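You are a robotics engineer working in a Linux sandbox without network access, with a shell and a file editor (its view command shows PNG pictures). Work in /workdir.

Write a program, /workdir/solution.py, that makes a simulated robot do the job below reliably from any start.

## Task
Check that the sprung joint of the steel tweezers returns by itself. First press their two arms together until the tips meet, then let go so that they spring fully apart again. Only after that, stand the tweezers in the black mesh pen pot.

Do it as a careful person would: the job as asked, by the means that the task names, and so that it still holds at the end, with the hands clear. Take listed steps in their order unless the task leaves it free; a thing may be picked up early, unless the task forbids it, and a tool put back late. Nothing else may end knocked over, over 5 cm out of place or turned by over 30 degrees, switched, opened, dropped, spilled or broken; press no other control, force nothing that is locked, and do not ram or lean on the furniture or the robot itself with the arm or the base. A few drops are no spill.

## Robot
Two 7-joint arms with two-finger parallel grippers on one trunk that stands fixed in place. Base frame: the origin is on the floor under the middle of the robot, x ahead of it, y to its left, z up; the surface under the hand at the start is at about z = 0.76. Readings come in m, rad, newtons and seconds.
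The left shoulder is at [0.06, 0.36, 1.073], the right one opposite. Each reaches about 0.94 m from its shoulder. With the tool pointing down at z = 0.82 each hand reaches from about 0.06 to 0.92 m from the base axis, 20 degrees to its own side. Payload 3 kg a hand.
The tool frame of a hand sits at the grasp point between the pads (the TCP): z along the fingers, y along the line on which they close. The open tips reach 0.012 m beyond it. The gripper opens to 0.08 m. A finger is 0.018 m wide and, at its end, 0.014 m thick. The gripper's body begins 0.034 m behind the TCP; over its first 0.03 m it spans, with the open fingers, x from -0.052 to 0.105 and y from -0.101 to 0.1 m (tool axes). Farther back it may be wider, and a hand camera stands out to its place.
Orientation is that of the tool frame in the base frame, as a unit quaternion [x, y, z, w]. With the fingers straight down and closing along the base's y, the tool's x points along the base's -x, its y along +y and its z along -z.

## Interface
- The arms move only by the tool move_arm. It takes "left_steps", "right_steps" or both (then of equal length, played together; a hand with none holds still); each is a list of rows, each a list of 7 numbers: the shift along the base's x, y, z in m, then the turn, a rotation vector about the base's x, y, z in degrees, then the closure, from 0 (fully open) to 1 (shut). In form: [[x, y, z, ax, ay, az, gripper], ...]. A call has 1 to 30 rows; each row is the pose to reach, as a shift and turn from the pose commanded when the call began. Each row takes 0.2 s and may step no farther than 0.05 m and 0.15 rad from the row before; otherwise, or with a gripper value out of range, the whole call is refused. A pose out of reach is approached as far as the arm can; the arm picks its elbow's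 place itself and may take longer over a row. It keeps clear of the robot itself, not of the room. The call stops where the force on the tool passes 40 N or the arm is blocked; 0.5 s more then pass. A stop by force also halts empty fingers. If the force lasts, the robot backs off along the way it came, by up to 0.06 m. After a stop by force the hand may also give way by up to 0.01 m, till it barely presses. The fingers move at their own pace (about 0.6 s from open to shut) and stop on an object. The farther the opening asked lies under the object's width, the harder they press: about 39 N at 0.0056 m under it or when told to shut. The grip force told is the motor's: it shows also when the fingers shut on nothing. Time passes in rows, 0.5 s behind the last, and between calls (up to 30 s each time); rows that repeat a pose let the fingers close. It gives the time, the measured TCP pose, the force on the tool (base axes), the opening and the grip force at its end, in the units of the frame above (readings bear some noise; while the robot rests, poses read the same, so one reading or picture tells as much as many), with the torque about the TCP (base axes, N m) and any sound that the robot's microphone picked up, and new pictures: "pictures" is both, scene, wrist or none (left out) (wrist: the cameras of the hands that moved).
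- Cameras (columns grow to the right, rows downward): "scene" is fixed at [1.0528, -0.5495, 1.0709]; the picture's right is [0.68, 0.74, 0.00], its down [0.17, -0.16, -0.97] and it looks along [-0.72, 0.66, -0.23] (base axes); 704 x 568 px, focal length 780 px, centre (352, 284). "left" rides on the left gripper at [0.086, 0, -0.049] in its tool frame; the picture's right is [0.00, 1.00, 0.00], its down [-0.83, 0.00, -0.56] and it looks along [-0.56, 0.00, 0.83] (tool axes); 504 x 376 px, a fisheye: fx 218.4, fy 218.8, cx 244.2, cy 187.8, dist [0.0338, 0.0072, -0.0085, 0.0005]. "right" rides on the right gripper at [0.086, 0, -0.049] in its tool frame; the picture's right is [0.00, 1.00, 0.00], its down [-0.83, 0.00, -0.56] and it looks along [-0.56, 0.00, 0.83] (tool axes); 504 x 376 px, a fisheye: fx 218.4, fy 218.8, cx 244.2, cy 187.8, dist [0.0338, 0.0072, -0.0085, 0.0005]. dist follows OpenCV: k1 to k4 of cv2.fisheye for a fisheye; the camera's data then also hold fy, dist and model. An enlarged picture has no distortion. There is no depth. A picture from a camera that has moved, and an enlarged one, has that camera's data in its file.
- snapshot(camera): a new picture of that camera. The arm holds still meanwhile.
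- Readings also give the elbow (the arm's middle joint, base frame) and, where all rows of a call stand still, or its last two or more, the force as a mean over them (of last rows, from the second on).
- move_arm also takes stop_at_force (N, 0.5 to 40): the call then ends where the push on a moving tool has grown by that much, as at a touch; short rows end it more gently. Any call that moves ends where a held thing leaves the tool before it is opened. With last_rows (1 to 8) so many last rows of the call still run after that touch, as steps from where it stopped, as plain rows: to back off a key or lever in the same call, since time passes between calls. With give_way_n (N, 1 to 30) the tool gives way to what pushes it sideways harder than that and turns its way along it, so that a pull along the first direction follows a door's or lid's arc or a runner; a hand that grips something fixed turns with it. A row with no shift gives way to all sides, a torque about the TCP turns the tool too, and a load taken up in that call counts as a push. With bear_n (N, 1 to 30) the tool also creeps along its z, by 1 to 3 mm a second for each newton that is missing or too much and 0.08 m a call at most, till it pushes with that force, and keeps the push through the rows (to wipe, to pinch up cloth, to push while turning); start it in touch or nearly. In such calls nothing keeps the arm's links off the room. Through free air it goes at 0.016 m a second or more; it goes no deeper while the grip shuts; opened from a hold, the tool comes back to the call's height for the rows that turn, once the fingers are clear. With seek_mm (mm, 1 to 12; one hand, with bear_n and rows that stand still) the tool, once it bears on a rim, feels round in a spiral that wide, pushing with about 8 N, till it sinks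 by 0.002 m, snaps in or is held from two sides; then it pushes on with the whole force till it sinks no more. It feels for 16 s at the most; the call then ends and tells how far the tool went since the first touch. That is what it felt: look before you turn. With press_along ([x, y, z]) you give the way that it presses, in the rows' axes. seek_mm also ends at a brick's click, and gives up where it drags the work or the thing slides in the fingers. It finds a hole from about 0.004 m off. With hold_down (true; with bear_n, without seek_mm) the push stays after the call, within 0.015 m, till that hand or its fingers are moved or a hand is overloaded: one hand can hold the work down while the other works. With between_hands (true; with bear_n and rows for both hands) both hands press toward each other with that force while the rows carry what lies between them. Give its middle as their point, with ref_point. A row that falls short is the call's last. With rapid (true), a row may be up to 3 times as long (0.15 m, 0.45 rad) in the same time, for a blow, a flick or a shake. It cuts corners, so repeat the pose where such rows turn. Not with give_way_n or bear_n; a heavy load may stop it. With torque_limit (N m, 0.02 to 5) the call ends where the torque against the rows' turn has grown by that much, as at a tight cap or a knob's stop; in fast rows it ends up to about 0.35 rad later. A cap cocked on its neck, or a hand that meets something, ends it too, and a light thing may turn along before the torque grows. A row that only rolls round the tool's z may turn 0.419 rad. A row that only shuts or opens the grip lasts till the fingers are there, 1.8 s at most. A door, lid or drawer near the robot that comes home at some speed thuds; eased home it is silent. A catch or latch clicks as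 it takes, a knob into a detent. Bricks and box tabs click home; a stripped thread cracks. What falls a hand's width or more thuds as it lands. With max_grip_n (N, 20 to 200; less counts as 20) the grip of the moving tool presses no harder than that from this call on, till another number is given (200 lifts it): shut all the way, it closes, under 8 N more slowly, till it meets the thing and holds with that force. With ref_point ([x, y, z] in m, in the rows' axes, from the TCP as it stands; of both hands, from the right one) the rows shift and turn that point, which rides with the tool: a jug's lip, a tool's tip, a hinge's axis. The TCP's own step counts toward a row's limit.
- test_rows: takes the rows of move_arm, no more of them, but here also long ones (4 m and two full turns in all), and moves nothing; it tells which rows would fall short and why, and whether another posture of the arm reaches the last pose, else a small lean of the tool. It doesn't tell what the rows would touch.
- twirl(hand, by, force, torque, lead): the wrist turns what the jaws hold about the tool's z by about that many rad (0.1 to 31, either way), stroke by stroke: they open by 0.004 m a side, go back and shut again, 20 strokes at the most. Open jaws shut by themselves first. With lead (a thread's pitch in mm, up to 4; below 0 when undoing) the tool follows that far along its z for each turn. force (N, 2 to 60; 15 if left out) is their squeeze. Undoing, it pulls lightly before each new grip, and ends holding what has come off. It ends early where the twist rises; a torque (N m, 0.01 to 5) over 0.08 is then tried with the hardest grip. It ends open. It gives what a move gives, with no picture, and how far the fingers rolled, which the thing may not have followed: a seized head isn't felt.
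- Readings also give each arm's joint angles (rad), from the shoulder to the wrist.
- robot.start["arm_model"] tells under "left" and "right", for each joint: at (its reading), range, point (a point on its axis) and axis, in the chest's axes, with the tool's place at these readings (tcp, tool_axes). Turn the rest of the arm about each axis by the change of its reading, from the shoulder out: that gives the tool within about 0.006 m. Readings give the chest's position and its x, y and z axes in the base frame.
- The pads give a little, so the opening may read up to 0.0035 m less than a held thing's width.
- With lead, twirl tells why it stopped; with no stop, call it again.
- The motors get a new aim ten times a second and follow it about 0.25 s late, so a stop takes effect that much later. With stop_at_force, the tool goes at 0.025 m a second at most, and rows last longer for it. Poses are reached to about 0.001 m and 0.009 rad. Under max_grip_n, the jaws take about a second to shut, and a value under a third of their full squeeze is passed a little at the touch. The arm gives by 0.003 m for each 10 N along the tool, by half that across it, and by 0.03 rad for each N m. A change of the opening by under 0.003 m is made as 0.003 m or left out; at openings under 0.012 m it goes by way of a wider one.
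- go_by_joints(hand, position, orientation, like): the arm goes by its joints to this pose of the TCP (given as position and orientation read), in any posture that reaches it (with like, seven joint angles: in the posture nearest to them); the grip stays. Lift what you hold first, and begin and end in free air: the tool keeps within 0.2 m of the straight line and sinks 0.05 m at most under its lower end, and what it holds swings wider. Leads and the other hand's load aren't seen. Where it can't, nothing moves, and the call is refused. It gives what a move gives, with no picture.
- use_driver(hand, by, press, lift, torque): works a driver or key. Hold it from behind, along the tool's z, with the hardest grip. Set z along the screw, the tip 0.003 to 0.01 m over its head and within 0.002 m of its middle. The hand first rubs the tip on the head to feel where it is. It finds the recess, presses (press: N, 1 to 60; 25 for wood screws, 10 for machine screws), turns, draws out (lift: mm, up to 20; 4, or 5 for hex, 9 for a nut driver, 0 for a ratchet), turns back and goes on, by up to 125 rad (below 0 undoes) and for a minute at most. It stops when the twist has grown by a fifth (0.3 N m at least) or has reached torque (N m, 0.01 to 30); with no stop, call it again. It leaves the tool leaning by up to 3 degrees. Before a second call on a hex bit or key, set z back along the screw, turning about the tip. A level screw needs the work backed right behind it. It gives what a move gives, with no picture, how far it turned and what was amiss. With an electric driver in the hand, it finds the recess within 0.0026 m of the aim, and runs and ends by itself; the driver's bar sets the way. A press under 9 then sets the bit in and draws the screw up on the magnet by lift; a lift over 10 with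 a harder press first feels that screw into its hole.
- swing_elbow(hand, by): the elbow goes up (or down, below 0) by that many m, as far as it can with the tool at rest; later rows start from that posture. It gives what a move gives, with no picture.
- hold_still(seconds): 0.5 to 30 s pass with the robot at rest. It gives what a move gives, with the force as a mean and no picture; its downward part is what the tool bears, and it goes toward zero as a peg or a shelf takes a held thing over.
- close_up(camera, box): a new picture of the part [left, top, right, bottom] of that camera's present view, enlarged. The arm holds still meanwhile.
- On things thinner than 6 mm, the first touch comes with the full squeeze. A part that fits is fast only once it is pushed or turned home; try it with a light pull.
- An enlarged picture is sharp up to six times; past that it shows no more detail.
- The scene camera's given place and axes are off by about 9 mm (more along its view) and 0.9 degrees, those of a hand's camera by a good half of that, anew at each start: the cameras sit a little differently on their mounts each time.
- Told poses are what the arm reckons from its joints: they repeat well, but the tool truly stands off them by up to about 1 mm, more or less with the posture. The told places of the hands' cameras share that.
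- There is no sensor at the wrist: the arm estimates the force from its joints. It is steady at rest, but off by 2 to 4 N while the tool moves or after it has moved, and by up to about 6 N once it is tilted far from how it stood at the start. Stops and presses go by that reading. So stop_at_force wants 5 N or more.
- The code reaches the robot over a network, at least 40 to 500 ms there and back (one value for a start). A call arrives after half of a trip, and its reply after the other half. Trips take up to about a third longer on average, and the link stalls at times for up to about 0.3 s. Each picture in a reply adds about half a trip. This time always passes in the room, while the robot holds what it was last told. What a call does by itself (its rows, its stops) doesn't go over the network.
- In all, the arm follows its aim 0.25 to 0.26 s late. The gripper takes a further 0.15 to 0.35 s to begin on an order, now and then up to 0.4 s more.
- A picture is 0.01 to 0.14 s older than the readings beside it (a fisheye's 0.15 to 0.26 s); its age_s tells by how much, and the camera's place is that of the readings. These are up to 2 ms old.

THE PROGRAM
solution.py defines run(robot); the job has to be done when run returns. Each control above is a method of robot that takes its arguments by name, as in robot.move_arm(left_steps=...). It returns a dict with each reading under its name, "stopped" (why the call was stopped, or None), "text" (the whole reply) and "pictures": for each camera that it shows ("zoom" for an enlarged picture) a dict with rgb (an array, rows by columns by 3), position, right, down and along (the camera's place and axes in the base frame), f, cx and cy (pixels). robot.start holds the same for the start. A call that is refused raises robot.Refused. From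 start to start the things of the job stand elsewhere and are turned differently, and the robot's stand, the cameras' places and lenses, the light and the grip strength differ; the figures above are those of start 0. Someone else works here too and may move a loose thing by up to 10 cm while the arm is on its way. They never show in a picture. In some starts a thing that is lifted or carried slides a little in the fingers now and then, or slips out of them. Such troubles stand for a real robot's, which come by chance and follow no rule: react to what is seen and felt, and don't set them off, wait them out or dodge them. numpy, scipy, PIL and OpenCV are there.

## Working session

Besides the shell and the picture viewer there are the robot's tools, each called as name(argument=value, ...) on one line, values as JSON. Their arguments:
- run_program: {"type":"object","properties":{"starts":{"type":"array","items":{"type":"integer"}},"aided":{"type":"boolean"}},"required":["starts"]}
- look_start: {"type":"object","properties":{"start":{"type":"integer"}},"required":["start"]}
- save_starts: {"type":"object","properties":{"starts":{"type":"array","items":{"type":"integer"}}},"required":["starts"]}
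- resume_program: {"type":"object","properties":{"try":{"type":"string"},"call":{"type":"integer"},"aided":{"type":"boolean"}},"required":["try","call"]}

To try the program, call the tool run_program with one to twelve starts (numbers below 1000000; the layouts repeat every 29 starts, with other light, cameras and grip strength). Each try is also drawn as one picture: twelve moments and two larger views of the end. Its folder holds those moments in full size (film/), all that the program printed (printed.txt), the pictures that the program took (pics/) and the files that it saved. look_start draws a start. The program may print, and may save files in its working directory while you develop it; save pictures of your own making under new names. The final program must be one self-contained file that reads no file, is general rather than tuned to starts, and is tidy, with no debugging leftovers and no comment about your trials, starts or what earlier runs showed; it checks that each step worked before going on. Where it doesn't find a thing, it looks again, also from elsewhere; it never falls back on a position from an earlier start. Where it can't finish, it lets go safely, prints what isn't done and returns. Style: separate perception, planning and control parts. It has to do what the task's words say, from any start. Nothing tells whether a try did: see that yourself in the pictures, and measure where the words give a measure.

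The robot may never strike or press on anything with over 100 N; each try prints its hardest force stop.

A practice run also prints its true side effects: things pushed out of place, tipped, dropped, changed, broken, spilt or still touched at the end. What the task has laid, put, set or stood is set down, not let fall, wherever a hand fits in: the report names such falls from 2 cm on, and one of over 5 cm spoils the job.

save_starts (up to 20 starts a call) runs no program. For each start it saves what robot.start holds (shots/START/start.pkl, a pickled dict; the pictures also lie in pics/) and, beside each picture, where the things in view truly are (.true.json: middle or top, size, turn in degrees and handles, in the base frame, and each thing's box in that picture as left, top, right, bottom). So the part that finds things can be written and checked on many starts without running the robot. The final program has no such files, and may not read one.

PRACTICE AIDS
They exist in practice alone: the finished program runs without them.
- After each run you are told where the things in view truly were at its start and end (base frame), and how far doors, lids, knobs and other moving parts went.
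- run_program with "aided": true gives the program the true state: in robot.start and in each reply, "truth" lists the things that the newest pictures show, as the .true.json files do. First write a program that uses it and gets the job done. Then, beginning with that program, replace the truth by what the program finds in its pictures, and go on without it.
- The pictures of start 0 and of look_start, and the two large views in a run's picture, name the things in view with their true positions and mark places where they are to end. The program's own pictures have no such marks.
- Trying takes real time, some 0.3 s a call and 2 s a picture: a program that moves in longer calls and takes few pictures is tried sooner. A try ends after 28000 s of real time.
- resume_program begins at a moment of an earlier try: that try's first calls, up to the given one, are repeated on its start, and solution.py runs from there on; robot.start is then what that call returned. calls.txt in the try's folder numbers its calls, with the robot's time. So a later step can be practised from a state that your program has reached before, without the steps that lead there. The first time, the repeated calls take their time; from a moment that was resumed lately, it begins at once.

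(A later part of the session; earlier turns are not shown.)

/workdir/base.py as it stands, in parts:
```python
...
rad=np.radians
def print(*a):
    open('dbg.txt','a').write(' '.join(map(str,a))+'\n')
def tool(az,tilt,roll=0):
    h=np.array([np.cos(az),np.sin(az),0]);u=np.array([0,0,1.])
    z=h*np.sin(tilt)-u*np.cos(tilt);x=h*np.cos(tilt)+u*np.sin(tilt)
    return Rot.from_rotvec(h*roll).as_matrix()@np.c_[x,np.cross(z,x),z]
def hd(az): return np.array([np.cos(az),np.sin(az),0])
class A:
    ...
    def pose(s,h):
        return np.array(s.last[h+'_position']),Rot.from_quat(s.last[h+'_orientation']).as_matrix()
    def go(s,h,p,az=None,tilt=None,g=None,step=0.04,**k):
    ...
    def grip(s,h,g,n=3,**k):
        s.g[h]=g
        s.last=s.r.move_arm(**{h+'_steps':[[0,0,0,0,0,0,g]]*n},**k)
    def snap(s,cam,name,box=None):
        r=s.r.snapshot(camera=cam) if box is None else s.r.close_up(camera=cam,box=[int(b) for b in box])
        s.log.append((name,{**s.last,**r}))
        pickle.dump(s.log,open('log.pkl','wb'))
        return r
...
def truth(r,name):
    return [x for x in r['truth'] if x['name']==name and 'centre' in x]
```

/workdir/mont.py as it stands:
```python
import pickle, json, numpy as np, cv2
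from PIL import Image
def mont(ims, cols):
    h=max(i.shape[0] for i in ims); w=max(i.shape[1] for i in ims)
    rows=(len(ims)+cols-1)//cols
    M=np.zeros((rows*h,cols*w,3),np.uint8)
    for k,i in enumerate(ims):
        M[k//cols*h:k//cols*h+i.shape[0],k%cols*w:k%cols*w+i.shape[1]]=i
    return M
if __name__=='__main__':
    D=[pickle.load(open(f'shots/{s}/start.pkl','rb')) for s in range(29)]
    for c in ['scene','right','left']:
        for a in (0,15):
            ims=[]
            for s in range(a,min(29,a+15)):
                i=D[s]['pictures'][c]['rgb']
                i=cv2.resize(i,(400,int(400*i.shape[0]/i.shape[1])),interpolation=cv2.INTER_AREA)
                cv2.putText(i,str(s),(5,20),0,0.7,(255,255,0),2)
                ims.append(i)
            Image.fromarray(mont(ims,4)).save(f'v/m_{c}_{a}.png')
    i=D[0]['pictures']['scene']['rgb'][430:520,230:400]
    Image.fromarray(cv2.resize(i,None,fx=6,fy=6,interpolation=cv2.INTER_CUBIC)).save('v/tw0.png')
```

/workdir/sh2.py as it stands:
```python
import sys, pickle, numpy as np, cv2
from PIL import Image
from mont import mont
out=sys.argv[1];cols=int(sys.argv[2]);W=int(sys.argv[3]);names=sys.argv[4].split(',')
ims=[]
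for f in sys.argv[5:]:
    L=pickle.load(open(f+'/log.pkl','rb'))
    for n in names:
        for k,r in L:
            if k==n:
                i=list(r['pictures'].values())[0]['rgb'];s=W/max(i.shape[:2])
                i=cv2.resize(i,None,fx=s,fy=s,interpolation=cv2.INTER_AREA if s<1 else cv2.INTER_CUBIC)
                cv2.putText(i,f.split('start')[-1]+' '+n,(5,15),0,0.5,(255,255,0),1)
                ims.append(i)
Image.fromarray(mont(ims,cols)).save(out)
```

run_program(starts=[2,3,4,5,6,7,8,9,10,11,12,13], aided=true)

```text
start 2: the program ran to its end; ended at 67 s after 49 calls; force stops 0; side effects: none; picture: runs/006_start2/film.png
truly, at the start (base frame, m): tweezers arm middle [0.591, -0.116, 0.767], turned to -0.0 degrees (shut 0.0, open 4.0); tweezers middle [0.584, -0.106, 0.767], turned 0.0 degrees; pen pot top [0.383, 0.157, 0.764], turned 107.0 degrees; plywood disc middle [0.55, -0.3, 0.763], turned -50.0 degrees; pen pot middle [0.383, 0.157, 0.809], turned 107.0 degrees; plywood disc middle [0.68, -0.3, 0.763], turned -90.0 degrees; plastic grass tuft middle [0.677, 0.033, 0.769], turned -102.0 degrees; hard rubber glue board middle [0.59, -0.11, 0.761], turned -88.0 degrees; bulb tester switch middle [0.795, -0.29, 0.785], turned to -11.0 degrees (shut -11.0, open 11.0); glue gun trigger middle [0.806, 0.079, 0.776], turned to -0.0 degrees (shut 0.0, open 20.0); glue gun middle [0.796, 0.07, 0.776], turned -90.0 degrees; glue gun cord middle [0.829, 0.079, 0.774]
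truly, at the end (base frame, m): tweezers arm middle [0.364, 0.172, 0.832], turned to -0.0 degrees (shut 0.0, open 4.0); tweezers middle [0.372, 0.176, 0.824], turned -131.0 degrees; pen pot top [0.383, 0.158, 0.764], turned 107.0 degrees; pen pot middle [0.383, 0.158, 0.809], turned 107.0 degrees; plastic grass tuft middle [0.677, 0.033, 0.769], turned -102.0 degrees; hard rubber glue board middle [0.59, -0.11, 0.761], turned -88.0 degrees; wide craft stick middle [0.613, 0.563, 0.761], turned -23.0 degrees
truly, parts that move: tweezers arm turns from 0 (shut) to 4 (open) degrees: -0 at the start, -0 to 4.1 on the way, -0 at the end; bulb tester switch turns from -11 (shut) to 11 (open) degrees: -11 at the start, -11 to -11 on the way, -11 at the end; glue gun trigger turns from 0 (shut) to 20 (open) degrees: -0 at the start, -0 to -0 on the way, -0 at the end; glue stick in the gun slides from 0 (shut) to 45 (open) mm: -0 at the start, -0 to -0 on the way, -0 at the end; glue gun switch slides from 0 (shut) to 6 (open) mm: -0 at the start, -0 to -0 on the way, -0 at the end

start 3: the program ran to its end; ended at 64 s after 49 calls; force stops 0; side effects: none; picture: runs/006_start3/film.png
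truly, at the start (base frame, m): tweezers arm middle [0.641, -0.116, 0.767], turned to -0.0 degrees (shut 0.0, open 4.0); tweezers middle [0.634, -0.106, 0.767], turned 0.0 degrees; pen pot top [0.443, 0.044, 0.764], turned -95.0 degrees; pen pot middle [0.443, 0.044, 0.809], turned -95.0 degrees; plywood disc middle [0.6, -0.3, 0.763], turned -50.0 degrees; plastic grass tuft middle [0.727, 0.033, 0.769], turned -102.0 degrees; plywood disc middle [0.73, -0.3, 0.763], turned -90.0 degrees; hard rubber glue board middle [0.64, -0.11, 0.761], turned -88.0 degrees; bulb tester switch middle [0.845, -0.29, 0.785], turned to -11.0 degrees (shut -11.0, open 11.0)
truly, at the end (base frame, m): tweezers arm middle [0.421, 0.057, 0.833], turned to -0.0 degrees (shut 0.0, open 4.0); tweezers middle [0.43, 0.059, 0.825], turned -156.0 degrees; pen pot top [0.443, 0.044, 0.764], turned -95.0 degrees; pen pot middle [0.443, 0.044, 0.809], turned -95.0 degrees; hard rubber glue board middle [0.64, -0.11, 0.761], turned -88.0 degrees; plastic grass tuft middle [0.727, 0.033, 0.769], turned -102.0 degrees; wood chip middle [0.722, 0.227, 0.761], turned -90.0 degrees; glue gun switch middle [0.815, 0.058, 0.788], slid to -0.0 (shut 0.0, open 0.006); plywood disc middle [0.6, -0.3, 0.763], turned -50.0 degrees; wide craft stick middle [0.663, 0.563, 0.761], turned -23.0 degrees
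truly, parts that move: tweezers arm turns from 0 (shut) to 4 (open) degrees: -0 at the start, -0 to 4.1 on the way, -0 at the end; bulb tester switch turns from -11 (shut) to 11 (open) degrees: -11 at the start, -11 to -11 on the way, -11 at the end; glue stick in the gun slides from 0 (shut) to 45 (open) mm: -0 at the start, -0 to -0 on the way, -0 at the end; glue gun trigger turns from 0 (shut) to 20 (open) degrees: -0 at the start, -0 to -0 on the way, -0 at the end; glue gun switch slides from 0 (shut) to 6 (open) mm: -0 at the start, -0 to -0 on the way, -0 at the end

start 4: the program ran to its end; ended at 57 s after 49 calls; force stops 0; side effects: none; picture: runs/006_start4/film.png
truly, at the start (base frame, m): tweezers arm middle [0.591, -0.216, 0.767], turned to -0.0 degrees (shut 0.0, open 4.0); tweezers middle [0.584, -0.206, 0.767], turned 0.0 degrees; pen pot top [0.334, 0.21, 0.764], turned -114.0 degrees; plywood disc middle [0.55, -0.4, 0.763], turned -50.0 degrees; plastic grass tuft middle [0.677, -0.067, 0.769], turned -102.0 degrees; hard rubber glue board middle [0.59, -0.21, 0.761], turned -88.0 degrees; pen pot middle [0.334, 0.21, 0.809], turned -114.0 degrees; glue gun trigger middle [0.806, -0.021, 0.776], turned to -0.0 degrees (shut 0.0, open 20.0); glue gun middle [0.796, -0.03, 0.776], turned -90.0 degrees; glue gun cord middle [0.829, -0.021, 0.774]; plywood disc middle [0.68, -0.4, 0.763], turned -90.0 degrees; glue stick in the gun middle [0.824, -0.095, 0.774], slid to -0.0 (shut 0.0, open 0.045)
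truly, at the end (base frame, m): tweezers arm middle [0.314, 0.223, 0.833], turned to -0.0 degrees (shut 0.0, open 4.0); tweezers middle [0.321, 0.228, 0.825], turned -124.0 degrees; pen pot top [0.334, 0.21, 0.764], turned -114.0 degrees; pen pot middle [0.334, 0.21, 0.809], turned -114.0 degrees; wide craft stick middle [0.613, 0.463, 0.761], turned -23.0 degrees
truly, parts that move: tweezers arm turns from 0 (shut) to 4 (open) degrees: -0 at the start, -0 to 4.1 on the way, -0 at the end; glue gun trigger turns from 0 (shut) to 20 (open) degrees: -0 at the start, -0 to -0 on the way, -0 at the end; glue stick in the gun slides from 0 (shut) to 45 (open) mm: -0 at the start, -0 to -0 on the way, -0 at the end; bulb tester switch turns from -11 (shut) to 11 (open) degrees: -11 at the start, -11 to -11 on the way, -11 at the end; glue gun switch slides from 0 (shut) to 6 (open) mm: -0 at the start, -0 to -0 on the way, -0 at the end

start 5: the program ran to its end; ended at 49 s after 49 calls; force stops 0; side effects: none; picture: runs/006_start5/film.png
truly, at the start (base frame, m): tweezers arm middle [0.591, -0.166, 0.767], turned to -0.0 degrees (shut 0.0, open 4.0); tweezers middle [0.584, -0.156, 0.767], turned 0.0 degrees; pen pot top [0.475, 0.075, 0.764], turned 27.0 degrees; plywood disc middle [0.55, -0.35, 0.763], turned -50.0 degrees; plywood disc middle [0.68, -0.35, 0.763], turned -90.0 degrees; hard rubber glue board middle [0.59, -0.16, 0.761], turned -88.0 degrees; pen pot middle [0.475, 0.075, 0.809], turned 27.0 degrees; wood chip middle [0.672, 0.177, 0.761], turned -90.0 degrees; plastic grass tuft middle [0.677, -0.017, 0.769], turned -102.0 degrees; glue gun switch middle [0.765, 0.008, 0.788], slid to -0.0 (shut 0.0, open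 0.006); bulb tester switch middle [0.795, -0.34, 0.785], turned to -11.0 degrees (shut -11.0, open 11.0); glue gun trigger middle [0.806, 0.029, 0.776], turned to -0.0 degrees (shut 0.0, open 20.0); glue gun middle [0.796, 0.02, 0.776], turned -90.0 degrees; glue gun cord middle [0.829, 0.029, 0.774]; glue stick in the gun middle [0.824, -0.045, 0.774], slid to -0.0 (shut 0.0, open 0.045)
truly, at the end (base frame, m): tweezers arm middle [0.478, 0.066, 0.823], turned to -0.0 degrees (shut 0.0, open 4.0); tweezers middle [0.483, 0.075, 0.818], turned -147.0 degrees; pen pot top [0.475, 0.075, 0.764], turned 27.0 degrees; pen pot middle [0.475, 0.075, 0.809], turned 27.0 degrees; plastic grass tuft middle [0.677, -0.017, 0.769], turned -102.0 degrees; hard rubber glue board middle [0.59, -0.16, 0.761], turned -88.0 degrees; glue gun switch middle [0.765, 0.008, 0.788], slid to -0.0 (shut 0.0, open 0.006); glue gun trigger middle [0.806, 0.029, 0.776], turned to -0.0 degrees (shut 0.0, open 20.0); glue gun middle [0.796, 0.02, 0.776], turned -90.0 degrees; glue gun cord middle [0.829, 0.029, 0.774]; glue stick in the gun middle [0.824, -0.045, 0.774], slid to -0.0 (shut 0.0, open 0.045); wide craft stick middle [0.613, 0.513, 0.761], turned -23.0 degrees
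truly, parts that move: tweezers arm turns from 0 (shut) to 4 (open) degrees: -0 at the start, -0 to 4.1 on the way, -0 at the end; glue gun switch slides from 0 (shut) to 6 (open) mm: -0 at the start, -0 to -0 on the way, -0 at the end; bulb tester switch turns from -11 (shut) to 11 (open) degrees: -11 at the start, -11 to -11 on the way, -11 at the end; glue gun trigger turns from 0 (shut) to 20 (open) degrees: -0 at the start, -0 to -0 on the way, -0 at the end; glue stick in the gun slides from 0 (shut) to 45 (open) mm: -0 at the start, -0 to -0 on the way, -0 at the end

start 6: the program ran to its end; ended at 56 s after 49 calls; force stops 0; side effects: none; picture: runs/006_start6/film.png
truly, at the start (base frame, m): tweezers arm middle [0.641, -0.066, 0.767], turned to -0.0 degrees (shut 0.0, open 4.0); tweezers middle [0.634, -0.056, 0.767], turned 0.0 degrees; pen pot top [0.572, 0.258, 0.764], turned 48.0 degrees; pen pot middle [0.572, 0.258, 0.809], turned 48.0 degrees; plywood disc middle [0.6, -0.25, 0.763], turned -50.0 degrees; hard rubber glue board middle [0.64, -0.06, 0.761], turned -88.0 degrees; plywood disc middle [0.73, -0.25, 0.763], turned -90.0 degrees; plastic grass tuft middle [0.727, 0.083, 0.769], turned -102.0 degrees; bulb tester switch middle [0.844, -0.24, 0.785], turned to -11.0 degrees (shut -11.0, open 11.0)
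truly, at the end (base frame, m): tweezers arm middle [0.57, 0.283, 0.834], turned to -0.0 degrees (shut 0.0, open 4.0); tweezers middle [0.578, 0.283, 0.825], turned -169.0 degrees; pen pot top [0.572, 0.258, 0.764], turned 48.0 degrees; pen pot middle [0.572, 0.258, 0.809], turned 48.0 degrees; plastic grass tuft middle [0.727, 0.083, 0.769], turned -102.0 degrees; glue gun switch middle [0.815, 0.108, 0.788], slid to -0.0 (shut 0.0, open 0.006); glue gun trigger middle [0.856, 0.129, 0.776], turned to -0.0 degrees (shut 0.0, open 20.0); glue gun middle [0.846, 0.12, 0.776], turned -90.0 degrees; hard rubber glue board middle [0.64, -0.06, 0.761], turned -88.0 degrees; glue gun cord middle [0.879, 0.128, 0.774]; wide craft stick middle [0.664, 0.613, 0.761], turned -23.0 degrees
truly, parts that move: tweezers arm turns from 0 (shut) to 4 (open) degrees: -0 at the start, -0 to 4.1 on the way, -0 at the end; bulb tester switch turns from -11 (shut) to 11 (open) degrees: -11 at the start, -11 to -11 on the way, -11 at the end; glue stick in the gun slides from 0 (shut) to 45 (open) mm: -0 at the start, -0 to -0 on the way, -0 at the end; glue gun trigger turns from 0 (shut) to 20 (open) degrees: -0 at the start, -0 to -0 on the way, -0 at the end; glue gun switch slides from 0 (shut) to 6 (open) mm: -0 at the start, -0 to -0 on the way, -0 at the end

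start 7: the program ran to its end; ended at 59 s after 49 calls; force stops 0; side effects: none; picture: runs/006_start7/film.png
truly, at the start (base frame, m): tweezers arm middle [0.591, -0.066, 0.767], turned to -0.0 degrees (shut 0.0, open 4.0); tweezers middle [0.584, -0.056, 0.767], turned 0.0 degrees; pen pot top [0.422, 0.309, 0.764], turned 110.0 degrees; pen pot middle [0.422, 0.309, 0.809], turned 110.0 degrees; plywood disc middle [0.55, -0.25, 0.763], turned -50.0 degrees; plywood disc middle [0.68, -0.25, 0.763], turned -90.0 degrees; hard rubber glue board middle [0.59, -0.06, 0.761], turned -88.0 degrees; bulb tester switch middle [0.794, -0.24, 0.785], turned to -11.0 degrees (shut -11.0, open 11.0); plastic grass tuft middle [0.677, 0.083, 0.769], turned -102.0 degrees; glue stick in the gun middle [0.824, 0.055, 0.774], slid to -0.0 (shut 0.0, open 0.045); glue gun trigger middle [0.806, 0.129, 0.776], turned to -0.0 degrees (shut 0.0, open 20.0); bulb tester cord middle [0.948, -0.262, 0.808]
truly, at the end (base frame, m): tweezers arm middle [0.412, 0.305, 0.823], turned to -0.0 degrees (shut 0.0, open 4.0); tweezers middle [0.423, 0.308, 0.817], turned 163.0 degrees; pen pot top [0.422, 0.309, 0.764], turned 110.0 degrees; pen pot middle [0.422, 0.309, 0.809], turned 110.0 degrees; plastic grass tuft middle [0.677, 0.083, 0.769], turned -102.0 degrees; wide craft stick middle [0.614, 0.613, 0.761], turned -23.0 degrees
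truly, parts that move: tweezers arm turns from 0 (shut) to 4 (open) degrees: -0 at the start, -0 to 4.1 on the way, -0 at the end; bulb tester switch turns from -11 (shut) to 11 (open) degrees: -11 at the start, -11 to -11 on the way, -11 at the end; glue stick in the gun slides from 0 (shut) to 45 (open) mm: -0 at the start, -0 to -0 on the way, -0 at the end; glue gun trigger turns from 0 (shut) to 20 (open) degrees: -0 at the start, -0 to -0 on the way, -0 at the end; glue gun switch slides from 0 (shut) to 6 (open) mm: -0 at the start, -0 to -0 on the way, -0 at the end

start 8: the program ran to its end; ended at 50 s after 49 calls; force stops 0; side effects: none; picture: runs/006_start8/film.png
truly, at the start (base frame, m): tweezers arm middle [0.641, -0.116, 0.767], turned to -0.0 degrees (shut 0.0, open 4.0); tweezers middle [0.634, -0.106, 0.767], turned 0.0 degrees; pen pot top [0.358, 0.336, 0.764], turned -12.0 degrees; pen pot middle [0.358, 0.336, 0.809], turned -12.0 degrees; plastic grass tuft middle [0.727, 0.033, 0.769], turned -102.0 degrees; plywood disc middle [0.6, -0.3, 0.763], turned -50.0 degrees; glue gun switch middle [0.815, 0.058, 0.788], slid to -0.0 (shut 0.0, open 0.006); hard rubber glue board middle [0.64, -0.11, 0.761], turned -88.0 degrees; glue gun trigger middle [0.856, 0.079, 0.776], turned to -0.0 degrees (shut 0.0, open 20.0); plywood disc middle [0.73, -0.3, 0.763], turned -90.0 degrees; glue gun middle [0.846, 0.07, 0.776], turned -90.0 degrees; glue gun cord middle [0.879, 0.078, 0.774]; wide craft stick middle [0.664, 0.563, 0.761], turned -23.0 degrees
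truly, at the end (base frame, m): tweezers arm middle [0.346, 0.351, 0.832], turned to -0.0 degrees (shut 0.0, open 4.0); tweezers middle [0.353, 0.355, 0.823], turned -127.0 degrees; pen pot top [0.358, 0.336, 0.764], turned -12.0 degrees; pen pot middle [0.358, 0.336, 0.809], turned -12.0 degrees; wood chip middle [0.722, 0.226, 0.761], turned -90.0 degrees; wide craft stick middle [0.664, 0.563, 0.761], turned -23.0 degrees
truly, parts that move: tweezers arm turns from 0 (shut) to 4 (open) degrees: -0 at the start, -0 to 4.1 on the way, -0 at the end; glue gun switch slides from 0 (shut) to 6 (open) mm: -0 at the start, -0 to -0 on the way, -0 at the end; glue gun trigger turns from 0 (shut) to 20 (open) degrees: -0 at the start, -0 to -0 on the way, -0 at the end; bulb tester switch turns from -11 (shut) to 11 (open) degrees: -11 at the start, -11 to -11 on the way, -11 at the end; glue stick in the gun slides from 0 (shut) to 45 (open) mm: -0 at the start, -0 to -0 on the way, -0 at the end

start 9: the program ran to its end; ended at 49 s after 49 calls; force stops 0; side effects: none; picture: runs/006_start9/film.png
truly, at the start (base frame, m): tweezers arm middle [0.641, -0.116, 0.767], turned to -0.0 degrees (shut 0.0, open 4.0); tweezers middle [0.634, -0.106, 0.767], turned 0.0 degrees; pen pot top [0.5, 0.059, 0.764], turned 176.0 degrees; plastic grass tuft middle [0.727, 0.033, 0.769], turned -102.0 degrees; glue gun switch middle [0.815, 0.058, 0.788], slid to -0.0 (shut 0.0, open 0.006); pen pot middle [0.5, 0.059, 0.809], turned 176.0 degrees; glue gun trigger middle [0.856, 0.079, 0.776], turned to -0.0 degrees (shut 0.0, open 20.0); plywood disc middle [0.6, -0.3, 0.763], turned -50.0 degrees; glue gun middle [0.846, 0.07, 0.776], turned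 -90.0 degrees; glue gun cord middle [0.879, 0.078, 0.774]; glue stick in the gun middle [0.874, 0.005, 0.774], slid to -0.0 (shut 0.0, open 0.045); hard rubber glue board middle [0.64, -0.11, 0.761], turned -88.0 degrees; plywood disc middle [0.73, -0.3, 0.763], turned -90.0 degrees
truly, at the end (base frame, m): tweezers arm middle [0.482, 0.048, 0.826], turned to -0.0 degrees (shut 0.0, open 4.0); tweezers middle [0.491, 0.056, 0.822], turned -140.0 degrees; pen pot top [0.5, 0.059, 0.764], turned 176.0 degrees; pen pot middle [0.5, 0.059, 0.809], turned 176.0 degrees; plastic grass tuft middle [0.727, 0.033, 0.769], turned -102.0 degrees; hard rubber glue board middle [0.64, -0.11, 0.761], turned -88.0 degrees; glue gun switch middle [0.815, 0.058, 0.788], slid to -0.0 (shut 0.0, open 0.006); glue gun trigger middle [0.856, 0.079, 0.776], turned to -0.0 degrees (shut 0.0, open 20.0); glue gun middle [0.846, 0.07, 0.776], turned -90.0 degrees; glue stick in the gun middle [0.874, 0.005, 0.774], slid to -0.0 (shut 0.0, open 0.045); plywood disc middle [0.6, -0.3, 0.763], turned -50.0 degrees; glue gun cord middle [0.879, 0.078, 0.774]; wide craft stick middle [0.664, 0.563, 0.761], turned -23.0 degrees
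truly, parts that move: tweezers arm turns from 0 (shut) to 4 (open) degrees: -0 at the start, -0 to 4.1 on the way, -0 at the end; glue gun switch slides from 0 (shut) to 6 (open) mm: -0 at the start, -0 to -0 on the way, -0 at the end; glue gun trigger turns from 0 (shut) to 20 (open) degrees: -0 at the start, -0 to -0 on the way, -0 at the end; glue stick in the gun slides from 0 (shut) to 45 (open) mm: -0 at the start, -0 to -0 on the way, -0 at the end; bulb tester switch turns from -11 (shut) to 11 (open) degrees: -11 at the start, -11 to -11 on the way, -11 at the end

start 10: the program ran to its end; ended at 51 s after 49 calls; force stops 0; side effects: none; picture: runs/006_start10/film.png
truly, at the start (base frame, m): tweezers arm middle [0.591, -0.066, 0.767], turned to -0.0 degrees (shut 0.0, open 4.0); tweezers middle [0.584, -0.056, 0.767], turned 0.0 degrees; pen pot top [0.397, 0.043, 0.764], turned 117.0 degrees; plastic grass tuft middle [0.677, 0.083, 0.769], turned -102.0 degrees; pen pot middle [0.397, 0.043, 0.809], turned 117.0 degrees; plywood disc middle [0.55, -0.25, 0.763], turned -50.0 degrees; hard rubber glue board middle [0.59, -0.06, 0.761], turned -88.0 degrees; glue gun trigger middle [0.806, 0.129, 0.776], turned to -0.0 degrees (shut 0.0, open 20.0); plywood disc middle [0.68, -0.25, 0.763], turned -90.0 degrees; glue gun middle [0.796, 0.12, 0.776], turned -90.0 degrees; glue gun cord middle [0.829, 0.128, 0.774]; glue stick in the gun middle [0.824, 0.055, 0.774], slid to -0.0 (shut 0.0, open 0.045); bulb tester switch middle [0.794, -0.24, 0.785], turned to -11.0 degrees (shut -11.0, open 11.0)
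truly, at the end (base frame, m): tweezers arm middle [0.372, 0.053, 0.834], turned to -0.0 degrees (shut 0.0, open 4.0); tweezers middle [0.378, 0.059, 0.826], turned -118.0 degrees; pen pot top [0.397, 0.043, 0.764], turned 117.0 degrees; pen pot middle [0.397, 0.043, 0.809], turned 117.0 degrees; hard rubber glue board middle [0.59, -0.06, 0.761], turned -88.0 degrees; plastic grass tuft middle [0.677, 0.083, 0.769], turned -102.0 degrees; plywood disc middle [0.55, -0.25, 0.763], turned -50.0 degrees; wide craft stick middle [0.614, 0.613, 0.761], turned -23.0 degrees; glue gun switch middle [0.765, 0.108, 0.788], slid to -0.0 (shut 0.0, open 0.006)
truly, parts that move: tweezers arm turns from 0 (shut) to 4 (open) degrees: -0 at the start, -0 to 4.1 on the way, -0 at the end; glue gun trigger turns from 0 (shut) to 20 (open) degrees: -0 at the start, -0 to -0 on the way, -0 at the end; glue stick in the gun slides from 0 (shut) to 45 (open) mm: -0 at the start, -0 to -0 on the way, -0 at the end; bulb tester switch turns from -11 (shut) to 11 (open) degrees: -11 at the start, -11 to -11 on the way, -11 at the end; glue gun switch slides from 0 (shut) to 6 (open) mm: -0 at the start, -0 to -0 on the way, -0 at the end

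start 11: the program ran to its end; ended at 59 s after 49 calls; force stops 0; side effects: none; picture: runs/006_start11/film.png
truly, at the start (base frame, m): tweezers arm middle [0.591, -0.166, 0.767], turned to -0.0 degrees (shut 0.0, open 4.0); tweezers middle [0.584, -0.156, 0.767], turned 0.0 degrees; pen pot top [0.314, 0.034, 0.764], turned 132.0 degrees; plywood disc middle [0.55, -0.35, 0.763], turned -50.0 degrees; plastic grass tuft middle [0.677, -0.017, 0.769], turned -102.0 degrees; pen pot middle [0.314, 0.034, 0.809], turned 132.0 degrees; plywood disc middle [0.68, -0.35, 0.763], turned -90.0 degrees; hard rubber glue board middle [0.59, -0.16, 0.761], turned -88.0 degrees; glue gun trigger middle [0.806, 0.029, 0.776], turned to -0.0 degrees (shut 0.0, open 20.0); glue gun middle [0.796, 0.02, 0.776], turned -90.0 degrees; bulb tester switch middle [0.794, -0.34, 0.785], turned to -11.0 degrees (shut -11.0, open 11.0); glue gun cord middle [0.829, 0.028, 0.774]; glue stick in the gun middle [0.824, -0.045, 0.774], slid to -0.0 (shut 0.0, open 0.045)
truly, at the end (base frame, m): tweezers arm middle [0.312, 0.028, 0.824], turned to -0.0 degrees (shut 0.0, open 4.0); tweezers middle [0.305, 0.035, 0.816], turned -10.0 degrees; pen pot top [0.314, 0.034, 0.764], turned 132.0 degrees; pen pot middle [0.314, 0.034, 0.809], turned 132.0 degrees; hard rubber glue board middle [0.59, -0.16, 0.761], turned -88.0 degrees; plastic grass tuft middle [0.677, -0.017, 0.769], turned -102.0 degrees; wide craft stick middle [0.614, 0.513, 0.761], turned -23.0 degrees; wood chip middle [0.672, 0.176, 0.761], turned -90.0 degrees
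truly, parts that move: tweezers arm turns from 0 (shut) to 4 (open) degrees: -0 at the start, -0 to 4.1 on the way, -0 at the end; glue gun trigger turns from 0 (shut) to 20 (open) degrees: -0 at the start, -0 to -0 on the way, -0 at the end; bulb tester switch turns from -11 (shut) to 11 (open) degrees: -11 at the start, -11 to -11 on the way, -11 at the end; glue stick in the gun slides from 0 (shut) to 45 (open) mm: -0 at the start, -0 to -0 on the way, -0 at the end; glue gun switch slides from 0 (shut) to 6 (open) mm: -0 at the start, -0 to -0 on the way, -0 at the end

start 12: the program ran to its end; ended at 51 s after 49 calls; force stops 0; side effects: none; picture: runs/006_start12/film.png
truly, at the start (base frame, m): tweezers arm middle [0.591, -0.066, 0.767], turned to -0.0 degrees (shut 0.0, open 4.0); tweezers middle [0.584, -0.056, 0.767], turned 0.0 degrees; pen pot top [0.384, 0.284, 0.764], turned 99.0 degrees; plywood disc middle [0.55, -0.25, 0.763], turned -50.0 degrees; pen pot middle [0.384, 0.284, 0.809], turned 99.0 degrees; plywood disc middle [0.68, -0.25, 0.763], turned -90.0 degrees; hard rubber glue board middle [0.59, -0.06, 0.761], turned -88.0 degrees; plastic grass tuft middle [0.677, 0.083, 0.769], turned -102.0 degrees; bulb tester switch middle [0.795, -0.24, 0.785], turned to -11.0 degrees (shut -11.0, open 11.0); glue gun trigger middle [0.806, 0.129, 0.776], turned to -0.0 degrees (shut 0.0, open 20.0); glue gun middle [0.796, 0.12, 0.776], turned -90.0 degrees; glue gun cord middle [0.829, 0.129, 0.774]; glue stick in the gun middle [0.824, 0.055, 0.774], slid to -0.0 (shut 0.0, open 0.045)
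truly, at the end (base frame, m): tweezers arm middle [0.367, 0.303, 0.834], turned to -0.0 degrees (shut 0.0, open 4.0); tweezers middle [0.375, 0.307, 0.826], turned -140.0 degrees; pen pot top [0.384, 0.284, 0.764], turned 99.0 degrees; pen pot middle [0.384, 0.284, 0.809], turned 99.0 degrees; wood chip middle [0.672, 0.277, 0.761], turned -90.0 degrees; plastic grass tuft middle [0.677, 0.083, 0.769], turned -102.0 degrees; wide craft stick middle [0.613, 0.613, 0.761], turned -23.0 degrees
truly, parts that move: tweezers arm turns from 0 (shut) to 4 (open) degrees: -0 at the start, -0 to 4.1 on the way, -0 at the end; bulb tester switch turns from -11 (shut) to 11 (open) degrees: -11 at the start, -11 to -11 on the way, -11 at the end; glue gun trigger turns from 0 (shut) to 20 (open) degrees: -0 at the start, -0 to -0 on the way, -0 at the end; glue stick in the gun slides from 0 (shut) to 45 (open) mm: -0 at the start, -0 to -0 on the way, -0 at the end; glue gun switch slides from 0 (shut) to 6 (open) mm: -0 at the start, -0 to -0 on the way, -0 at the end

start 13: the program ran to its end; ended at 76 s after 49 calls; force stops 0; side effects: none; picture: runs/006_start13/film.png
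truly, at the start (base frame, m): tweezers arm middle [0.591, -0.216, 0.767], turned to -0.0 degrees (shut 0.0, open 4.0); tweezers middle [0.584, -0.206, 0.767], turned 0.0 degrees; pen pot top [0.481, 0.179, 0.764], turned 64.0 degrees; pen pot middle [0.481, 0.179, 0.809], turned 64.0 degrees; plywood disc middle [0.55, -0.4, 0.763], turned -50.0 degrees; plastic grass tuft middle [0.677, -0.067, 0.769], turned -102.0 degrees; plywood disc middle [0.68, -0.4, 0.763], turned -90.0 degrees; glue gun switch middle [0.765, -0.042, 0.788], slid to -0.0 (shut 0.0, open 0.006); hard rubber glue board middle [0.59, -0.21, 0.761], turned -88.0 degrees; glue gun trigger middle [0.806, -0.021, 0.776], turned to -0.0 degrees (shut 0.0, open 20.0); glue gun middle [0.796, -0.03, 0.776], turned -90.0 degrees; glue gun cord middle [0.829, -0.021, 0.774]; bulb tester switch middle [0.795, -0.39, 0.785], turned to -11.0 degrees (shut -11.0, open 11.0)
truly, at the end (base frame, m): tweezers arm middle [0.468, 0.196, 0.828], turned to -0.0 degrees (shut 0.0, open 4.0); tweezers middle [0.477, 0.191, 0.824], turned 160.0 degrees; pen pot top [0.481, 0.179, 0.764], turned 64.0 degrees; pen pot middle [0.481, 0.179, 0.809], turned 64.0 degrees; wood chip middle [0.628, 0.142, 0.761], turned -90.0 degrees; wood chip middle [0.714, 0.054, 0.761], turned -90.0 degrees; plastic grass tuft middle [0.677, -0.067, 0.769], turned -102.0 degrees; wide craft stick middle [0.613, 0.463, 0.761], turned -23.0 degrees; glue gun switch middle [0.765, -0.042, 0.788], slid to -0.0 (shut 0.0, open 0.006); glue gun trigger middle [0.806, -0.021, 0.776], turned to -0.0 degrees (shut 0.0, open 20.0); glue gun middle [0.796, -0.03, 0.776], turned -90.0 degrees
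truly, parts that move: tweezers arm turns from 0 (shut) to 4 (open) degrees: -0 at the start, -0 to 4.1 on the way, -0 at the end; glue gun switch slides from 0 (shut) to 6 (open) mm: -0 at the start, -0 to -0 on the way, -0 at the end; glue gun trigger turns from 0 (shut) to 20 (open) degrees: -0 at the start, -0 to -0 on the way, -0 at the end; bulb tester switch turns from -11 (shut) to 11 (open) degrees: -11 at the start, -11 to -11 on the way, -11 at the end; glue stick in the gun slides from 0 (shut) to 45 (open) mm: -0 at the start, -0 to -0 on the way, -0 at the end
```

```bash
cd /workdir; for s in 2 3 4 5 6 7 8 9 10 11 12 13; do d=runs/006_start$s/dbg.txt; echo "== $s $(grep variant $d) $(grep '^end \[' $d)"; grep -E '^(grip|down|free) ' $d | awk '{$2="";print}' | sed 's/pot.*w / w /;s/\[[^[]*$//' | cut -c1-120; grep -E ' off ' $d | cut -c1-100; done
```

```text
== 2 variant 12 0 end [0.37411334 0.16555672 0.85854477] [0.3744 0.1656 0.8572]
grip  tw [0.586, -0.106, 0.767] 0.0 0 4.1 intool [-30. 1. -6.] [19. -2. 28.]  w 0.0073 
down  tw [0.371, 0.172, 0.825] -133.0 77 4.1 intool [-33. 1. -6.] [17. -2. 28.]  w 0.0073 
free  tw [0.372, 0.176, 0.824] -131.0 72 -0.0 intool [-36. 2. 1.] [16. -6. 30.]  w 0.0143 
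== 3 variant 12 0 end [0.43424783 0.05269423 0.85854477] [0.4342 0.0527 0.8632]
grip  tw [0.637, -0.106, 0.767] -1.0 0 4.1 intool [-30. 2. -6.] [19. -2. 28.]  w 0.0075 
down  tw [0.433, 0.058, 0.83] -133.0 78 4.1 intool [-29. 2. -7.] [19. -3. 27.]  w 0.0075 
free  tw [0.43, 0.059, 0.825] -156.0 75 -0.0 intool [-32. 3. 4.] [21. -2. 33.]  w 0.0137 
== 4 variant 12 -3 end [0.3248554  0.21828048 0.8584152 ] [0.325  0.2189 0.8594]
grip  tw [0.586, -0.206, 0.767] 0.0 0 4.1 intool [-30. 1. -6.] [19. -2. 29.]  w 0.0074 
down  tw [0.322, 0.223, 0.826] -131.0 78 4.1 intool [-30. 2. -5.] [19. -3. 28.]  w 0.0075 
free  tw [0.321, 0.228, 0.825] -124.0 74 -0.0 intool [-34. 4. 1.] [17. -6. 31.]  w 0.0146 
== 5 variant 7 0 end [0.4676297  0.08510481 0.85882271] [0.468  0.0849 0.8609]
grip  tw [0.586, -0.156, 0.767] -1.0 0 4.1 intool [-30. 1. -6.] [19. -2. 29.]  w 0.0075 
down  tw [0.463, 0.097, 0.827] -144.0 91 4.1 intool [-28. 2. -8.] [17. -3. 32.]  w 0.0075 
free  tw [0.466, 0.099, 0.827] -143.0 91 -0.0 intool [-27. 6. -8.] [17. -7. 32.]  w 0.0135 
== 6 variant 12 -3 end [0.57203202 0.2703365  0.8584152 ] [0.5726 0.2709 0.8606]
grip  tw [0.636, -0.057, 0.767] 0.0 1 4.1 intool [-30. 2. -6.] [18. -2. 28.]  w 0.0076 
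down  tw [0.573, 0.278, 0.826] 180.0 82 4.1 intool [-29. 1. -7.] [18. -2. 30.]  w 0.0076 
free  tw [0.578, 0.283, 0.825] -169.0 78 -0.0 intool [-34. -2. -0.] [14. -8. 35.]  w 0.0145 
  off 0.009329239089573286 127]
  off 0.01640060974476254 ght hand out of reach, approached as far as the arm can: row 7 (row 7: the
== 7 variant 7 0 end [0.41783538 0.32079341 0.85882271] [0.4185 0.3203 0.8605]
grip  tw [0.588, -0.056, 0.767] -2.0 0 4.1 intool [-30. 1. -6.] [20. -2. 29.]  w 0.0076 
down  tw [0.417, 0.333, 0.827] -162.0 90 4.1 intool [-28. 1. -8.] [17. -3. 32.]  w 0.0076 
free  tw [0.42, 0.335, 0.827] -156.0 88 -0.0 intool [-29. 6. -6.] [16. -6. 32.]  w 0.0136 
== 8 variant 12 -3 end [0.35270868 0.34714415 0.8584152 ] [0.3533 0.3481 0.8591]
grip  tw [0.637, -0.107, 0.767] -1.0 1 4.1 intool [-31. 1. -6.] [19. -1. 28.]  w 0.0074 
down  tw [0.352, 0.353, 0.826] -154.0 77 4.1 intool [-30. 1. -6.] [19. -3. 28.]  w 0.0076 
free  tw [0.353, 0.355, 0.823] -127.0 71 -0.0 intool [-32. 5. 3.] [19. -5. 31.]  w 0.0135 
== 9 variant 12 0 end [0.49344761 0.06945257 0.85854477] [0.4943 0.0695 0.8612]
grip  tw [0.636, -0.106, 0.767] 0.0 1 4.1 intool [-29. 2. -7.] [20. -2. 29.]  w 0.0074 
down  tw [0.493, 0.077, 0.826] -147.0 82 4.1 intool [-28. 1. -8.] [19. -3. 31.]  w 0.0074 
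free  tw [0.494, 0.083, 0.825] -128.0 73 -0.0 intool [-32. 9. 2.] [16. -7. 34.]  w 0.0144 
== 10 variant 12 -3 end [0.38689086 0.05007075 0.8584152 ] [0.3872 0.0508 0.86  ]
grip  tw [0.586, -0.056, 0.767] -1.0 1 4.1 intool [-30. 1. -6.] [19. -2. 28.]  w 0.0072 
down  tw [0.381, 0.056, 0.826] -124.0 82 4.1 intool [-30. 2. -8.] [17. -2. 30.]  w 0.0072 
free  tw [0.378, 0.059, 0.826] -118.0 78 -0.0 intool [-34. 5. -1.] [14. -4. 33.]  w 0.0144 
== 11 variant 7 0 end [0.30201189 0.03756563 0.85882271] [0.303  0.0383 0.8599]
grip  tw [0.585, -0.156, 0.767] -1.0 0 4.1 intool [-30. 0. -5.] [19. -3. 29.]  w 0.0075 
down  tw [0.296, 0.043, 0.826] -106.0 83 4.1 intool [-29. 2. -6.] [20. -3. 29.]  w 0.0075 
free  tw [0.293, 0.048, 0.825] -81.0 73 -0.0 intool [-31. 9. 4.] [18. -7. 33.]  w 0.0135 
== 12 variant 7 -3 end [0.3779153  0.29492726 0.85869275] [0.3786 0.2948 0.859 ]
grip  tw [0.587, -0.057, 0.767] 0.0 0 4.1 intool [-31. 2. -6.] [19. -2. 28.]  w 0.0076 
down  tw [0.375, 0.302, 0.826] -151.0 82 4.1 intool [-31. 1. -6.] [19. -2. 28.]  w 0.0076 
free  tw [0.375, 0.307, 0.826] -140.0 78 -0.0 intool [-35. 5. 1.] [16. -5. 31.]  w 0.0137 
== 13 variant 12 -3 end [0.47574323 0.19016049 0.8584152 ] [0.476  0.1902 0.8594]
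grip  tw [0.587, -0.206, 0.767] -1.0 2 4.1 intool [-29. 2. -7.] [19. -2. 28.]  w 0.0075 
down  tw [0.475, 0.195, 0.826] -154.0 79 4.1 intool [-29. 1. -8.] [19. -3. 28.]  w 0.0075 
free  tw [0.477, 0.191, 0.824] 160.0 80 -0.0 intool [-31. 9. 6.] [24. -3. 26.]  w 0.0135 
```

```bash
cd /workdir; python3 sh2.py v/a.png 4 400 top180z,topz runs/006_start{2,3,4,5,6,7,8,9}
```

```text
(no output)
```

View /workdir/v/a.png

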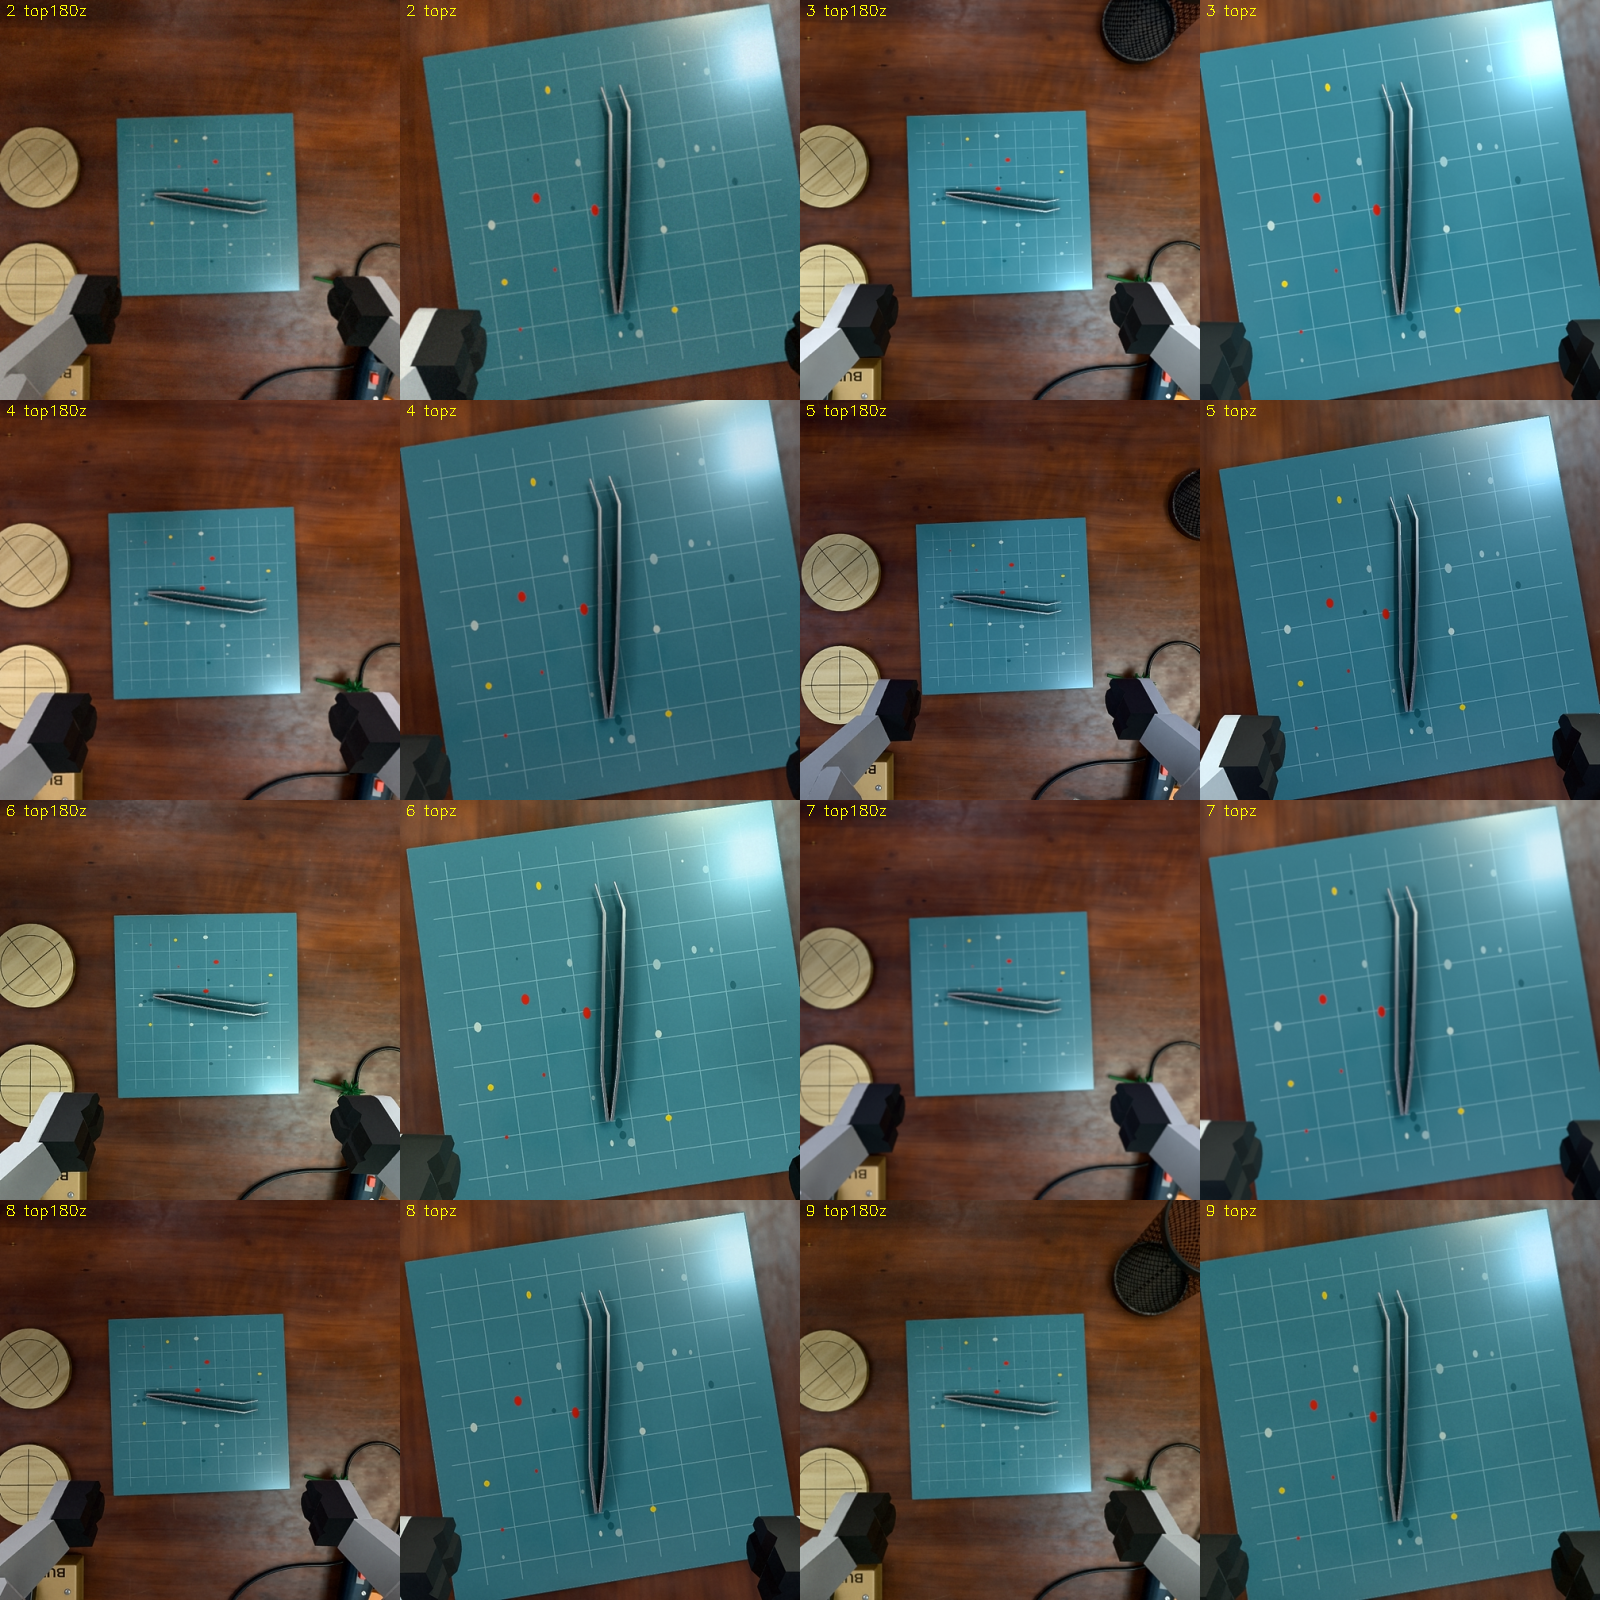

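```bash
cd /workdir; cat > drop.py <<'E'
def run(robot):
    a=A(robot);H='right';T={};rng=np.random.default_rng(int(robot.start['left_position'][0]*1e4))
    def upd(r,name):
        seen=bool(truth(r,'tweezers'))
        for k in ('tweezers','tweezers arm','pen pot'):
            t=truth(r,k)
            if t:T[k]=t[0]
        p,R=a.pose(H);t=T['tweezers'];m=T['tweezers arm']
        print(name,a.last['t'],seen,'tw',t['centre'],t['yaw'],t['tilt'],m['now'],m['axis'],'intool',np.round((np.array(m['pivot'])-p)@R*1000),np.round((np.array(t['centre'])-p)@R*1000),'w',a.last[H+'_gripper_width'])
    def look(name,box=None):
        r=a.snap(H,name,box);upd(r,name);return r
    def tw():
        pv=np.array(T['tweezers arm']['pivot']);c=np.array(T['tweezers']['centre']);ax=np.array(T['tweezers arm']['axis'])
        d=Rot.from_rotvec(ax*rad(-4.0)).apply(c-pv);az=np.arctan2(d[1],d[0])
        return pv-0.002*hd(az),az
    def ok(p,az,tilt):
        p0,R0=a.pose(H);a0,t0=a.at[H];n=10
        rows=[[*map(float,(p-p0)*i/n),*map(float,Rot.from_matrix(tool(a0+(az-a0)*i/n,t0+(tilt-t0)*i/n)@R0.T).as_rotvec(degrees=True)),0] for i in range(1,n+1)]
        r=robot.test_rows(right_steps=rows)['text']
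        if 'every row' not in r:print('  test',np.round(p,2),round(np.degrees(az)),r[:100],'...',r[-250:])
        return 'every row' in r
    upd(robot.start,'start')
    a.go('left',[0.40,0.62,1.12])
    spot=np.array(T['tweezers']['centre'])
    for it in range(6):
        c=np.r_[spot[:2]+rng.uniform(-.05,.05,2),0.97]
        a.go(H,c-0.042*hd(np.pi),np.pi,rad(35),g=0);look('s%d'%it);look('sz%d'%it,[114,58,374,318])
        if it==5:break
        P,az=tw();c=P+0.06*hd(az);b=np.arctan2(c[1]+.36,c[0]-.06)
        az0=(az-b-np.pi+rad(140))%(2*np.pi)+b+np.pi-rad(140)
        for az in (az0,az0-2*np.pi if az0>b+np.pi else az0+2*np.pi):
            if ok(c-0.042*hd(az)+[0,0,0.12],az,rad(35)):break
        else: return
        a.go(H,c-0.042*hd(az)+[0,0,0.12],az,rad(35));look('tz%d'%it,[144,88,344,288])
        p=P+0.03*hd(az);p[2]=0.80
        if np.linalg.norm(p[:2]-T['pen pot']['centre'][:2])<0.16: print('near pot');return
        a.go(H,p,g=0.6);look('oz%d'%it,[144,40,344,340])
        a.go(H,p-[0,0,0.035],stop_at_force=6,step=0.005)
        q=a.pose(H)[0];a.go(H,q+[0,0,0.001])
        a.grip(H,1,max_grip_n=200);look('grip%d'%it,[174,40,314,360])
        a.go(H,np.r_[q[:2],0.98])
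        while True:
            spot=np.array([rng.uniform(.36,.6),rng.uniform(-.25,.25),rng.uniform(.9,.98)])
            if np.linalg.norm(spot[:2]-T['pen pot']['centre'][:2])>0.2:break
        az=rad(rng.uniform(90,300));a.go(H,np.r_[spot[:2],0.98],az,rad(rng.uniform(-40,35)));look('held%d'%it,[174,40,314,360])
        a.grip(H,0.5,n=8)
E
cat base.py drop.py > solution.py
```

```text
(no output)
```

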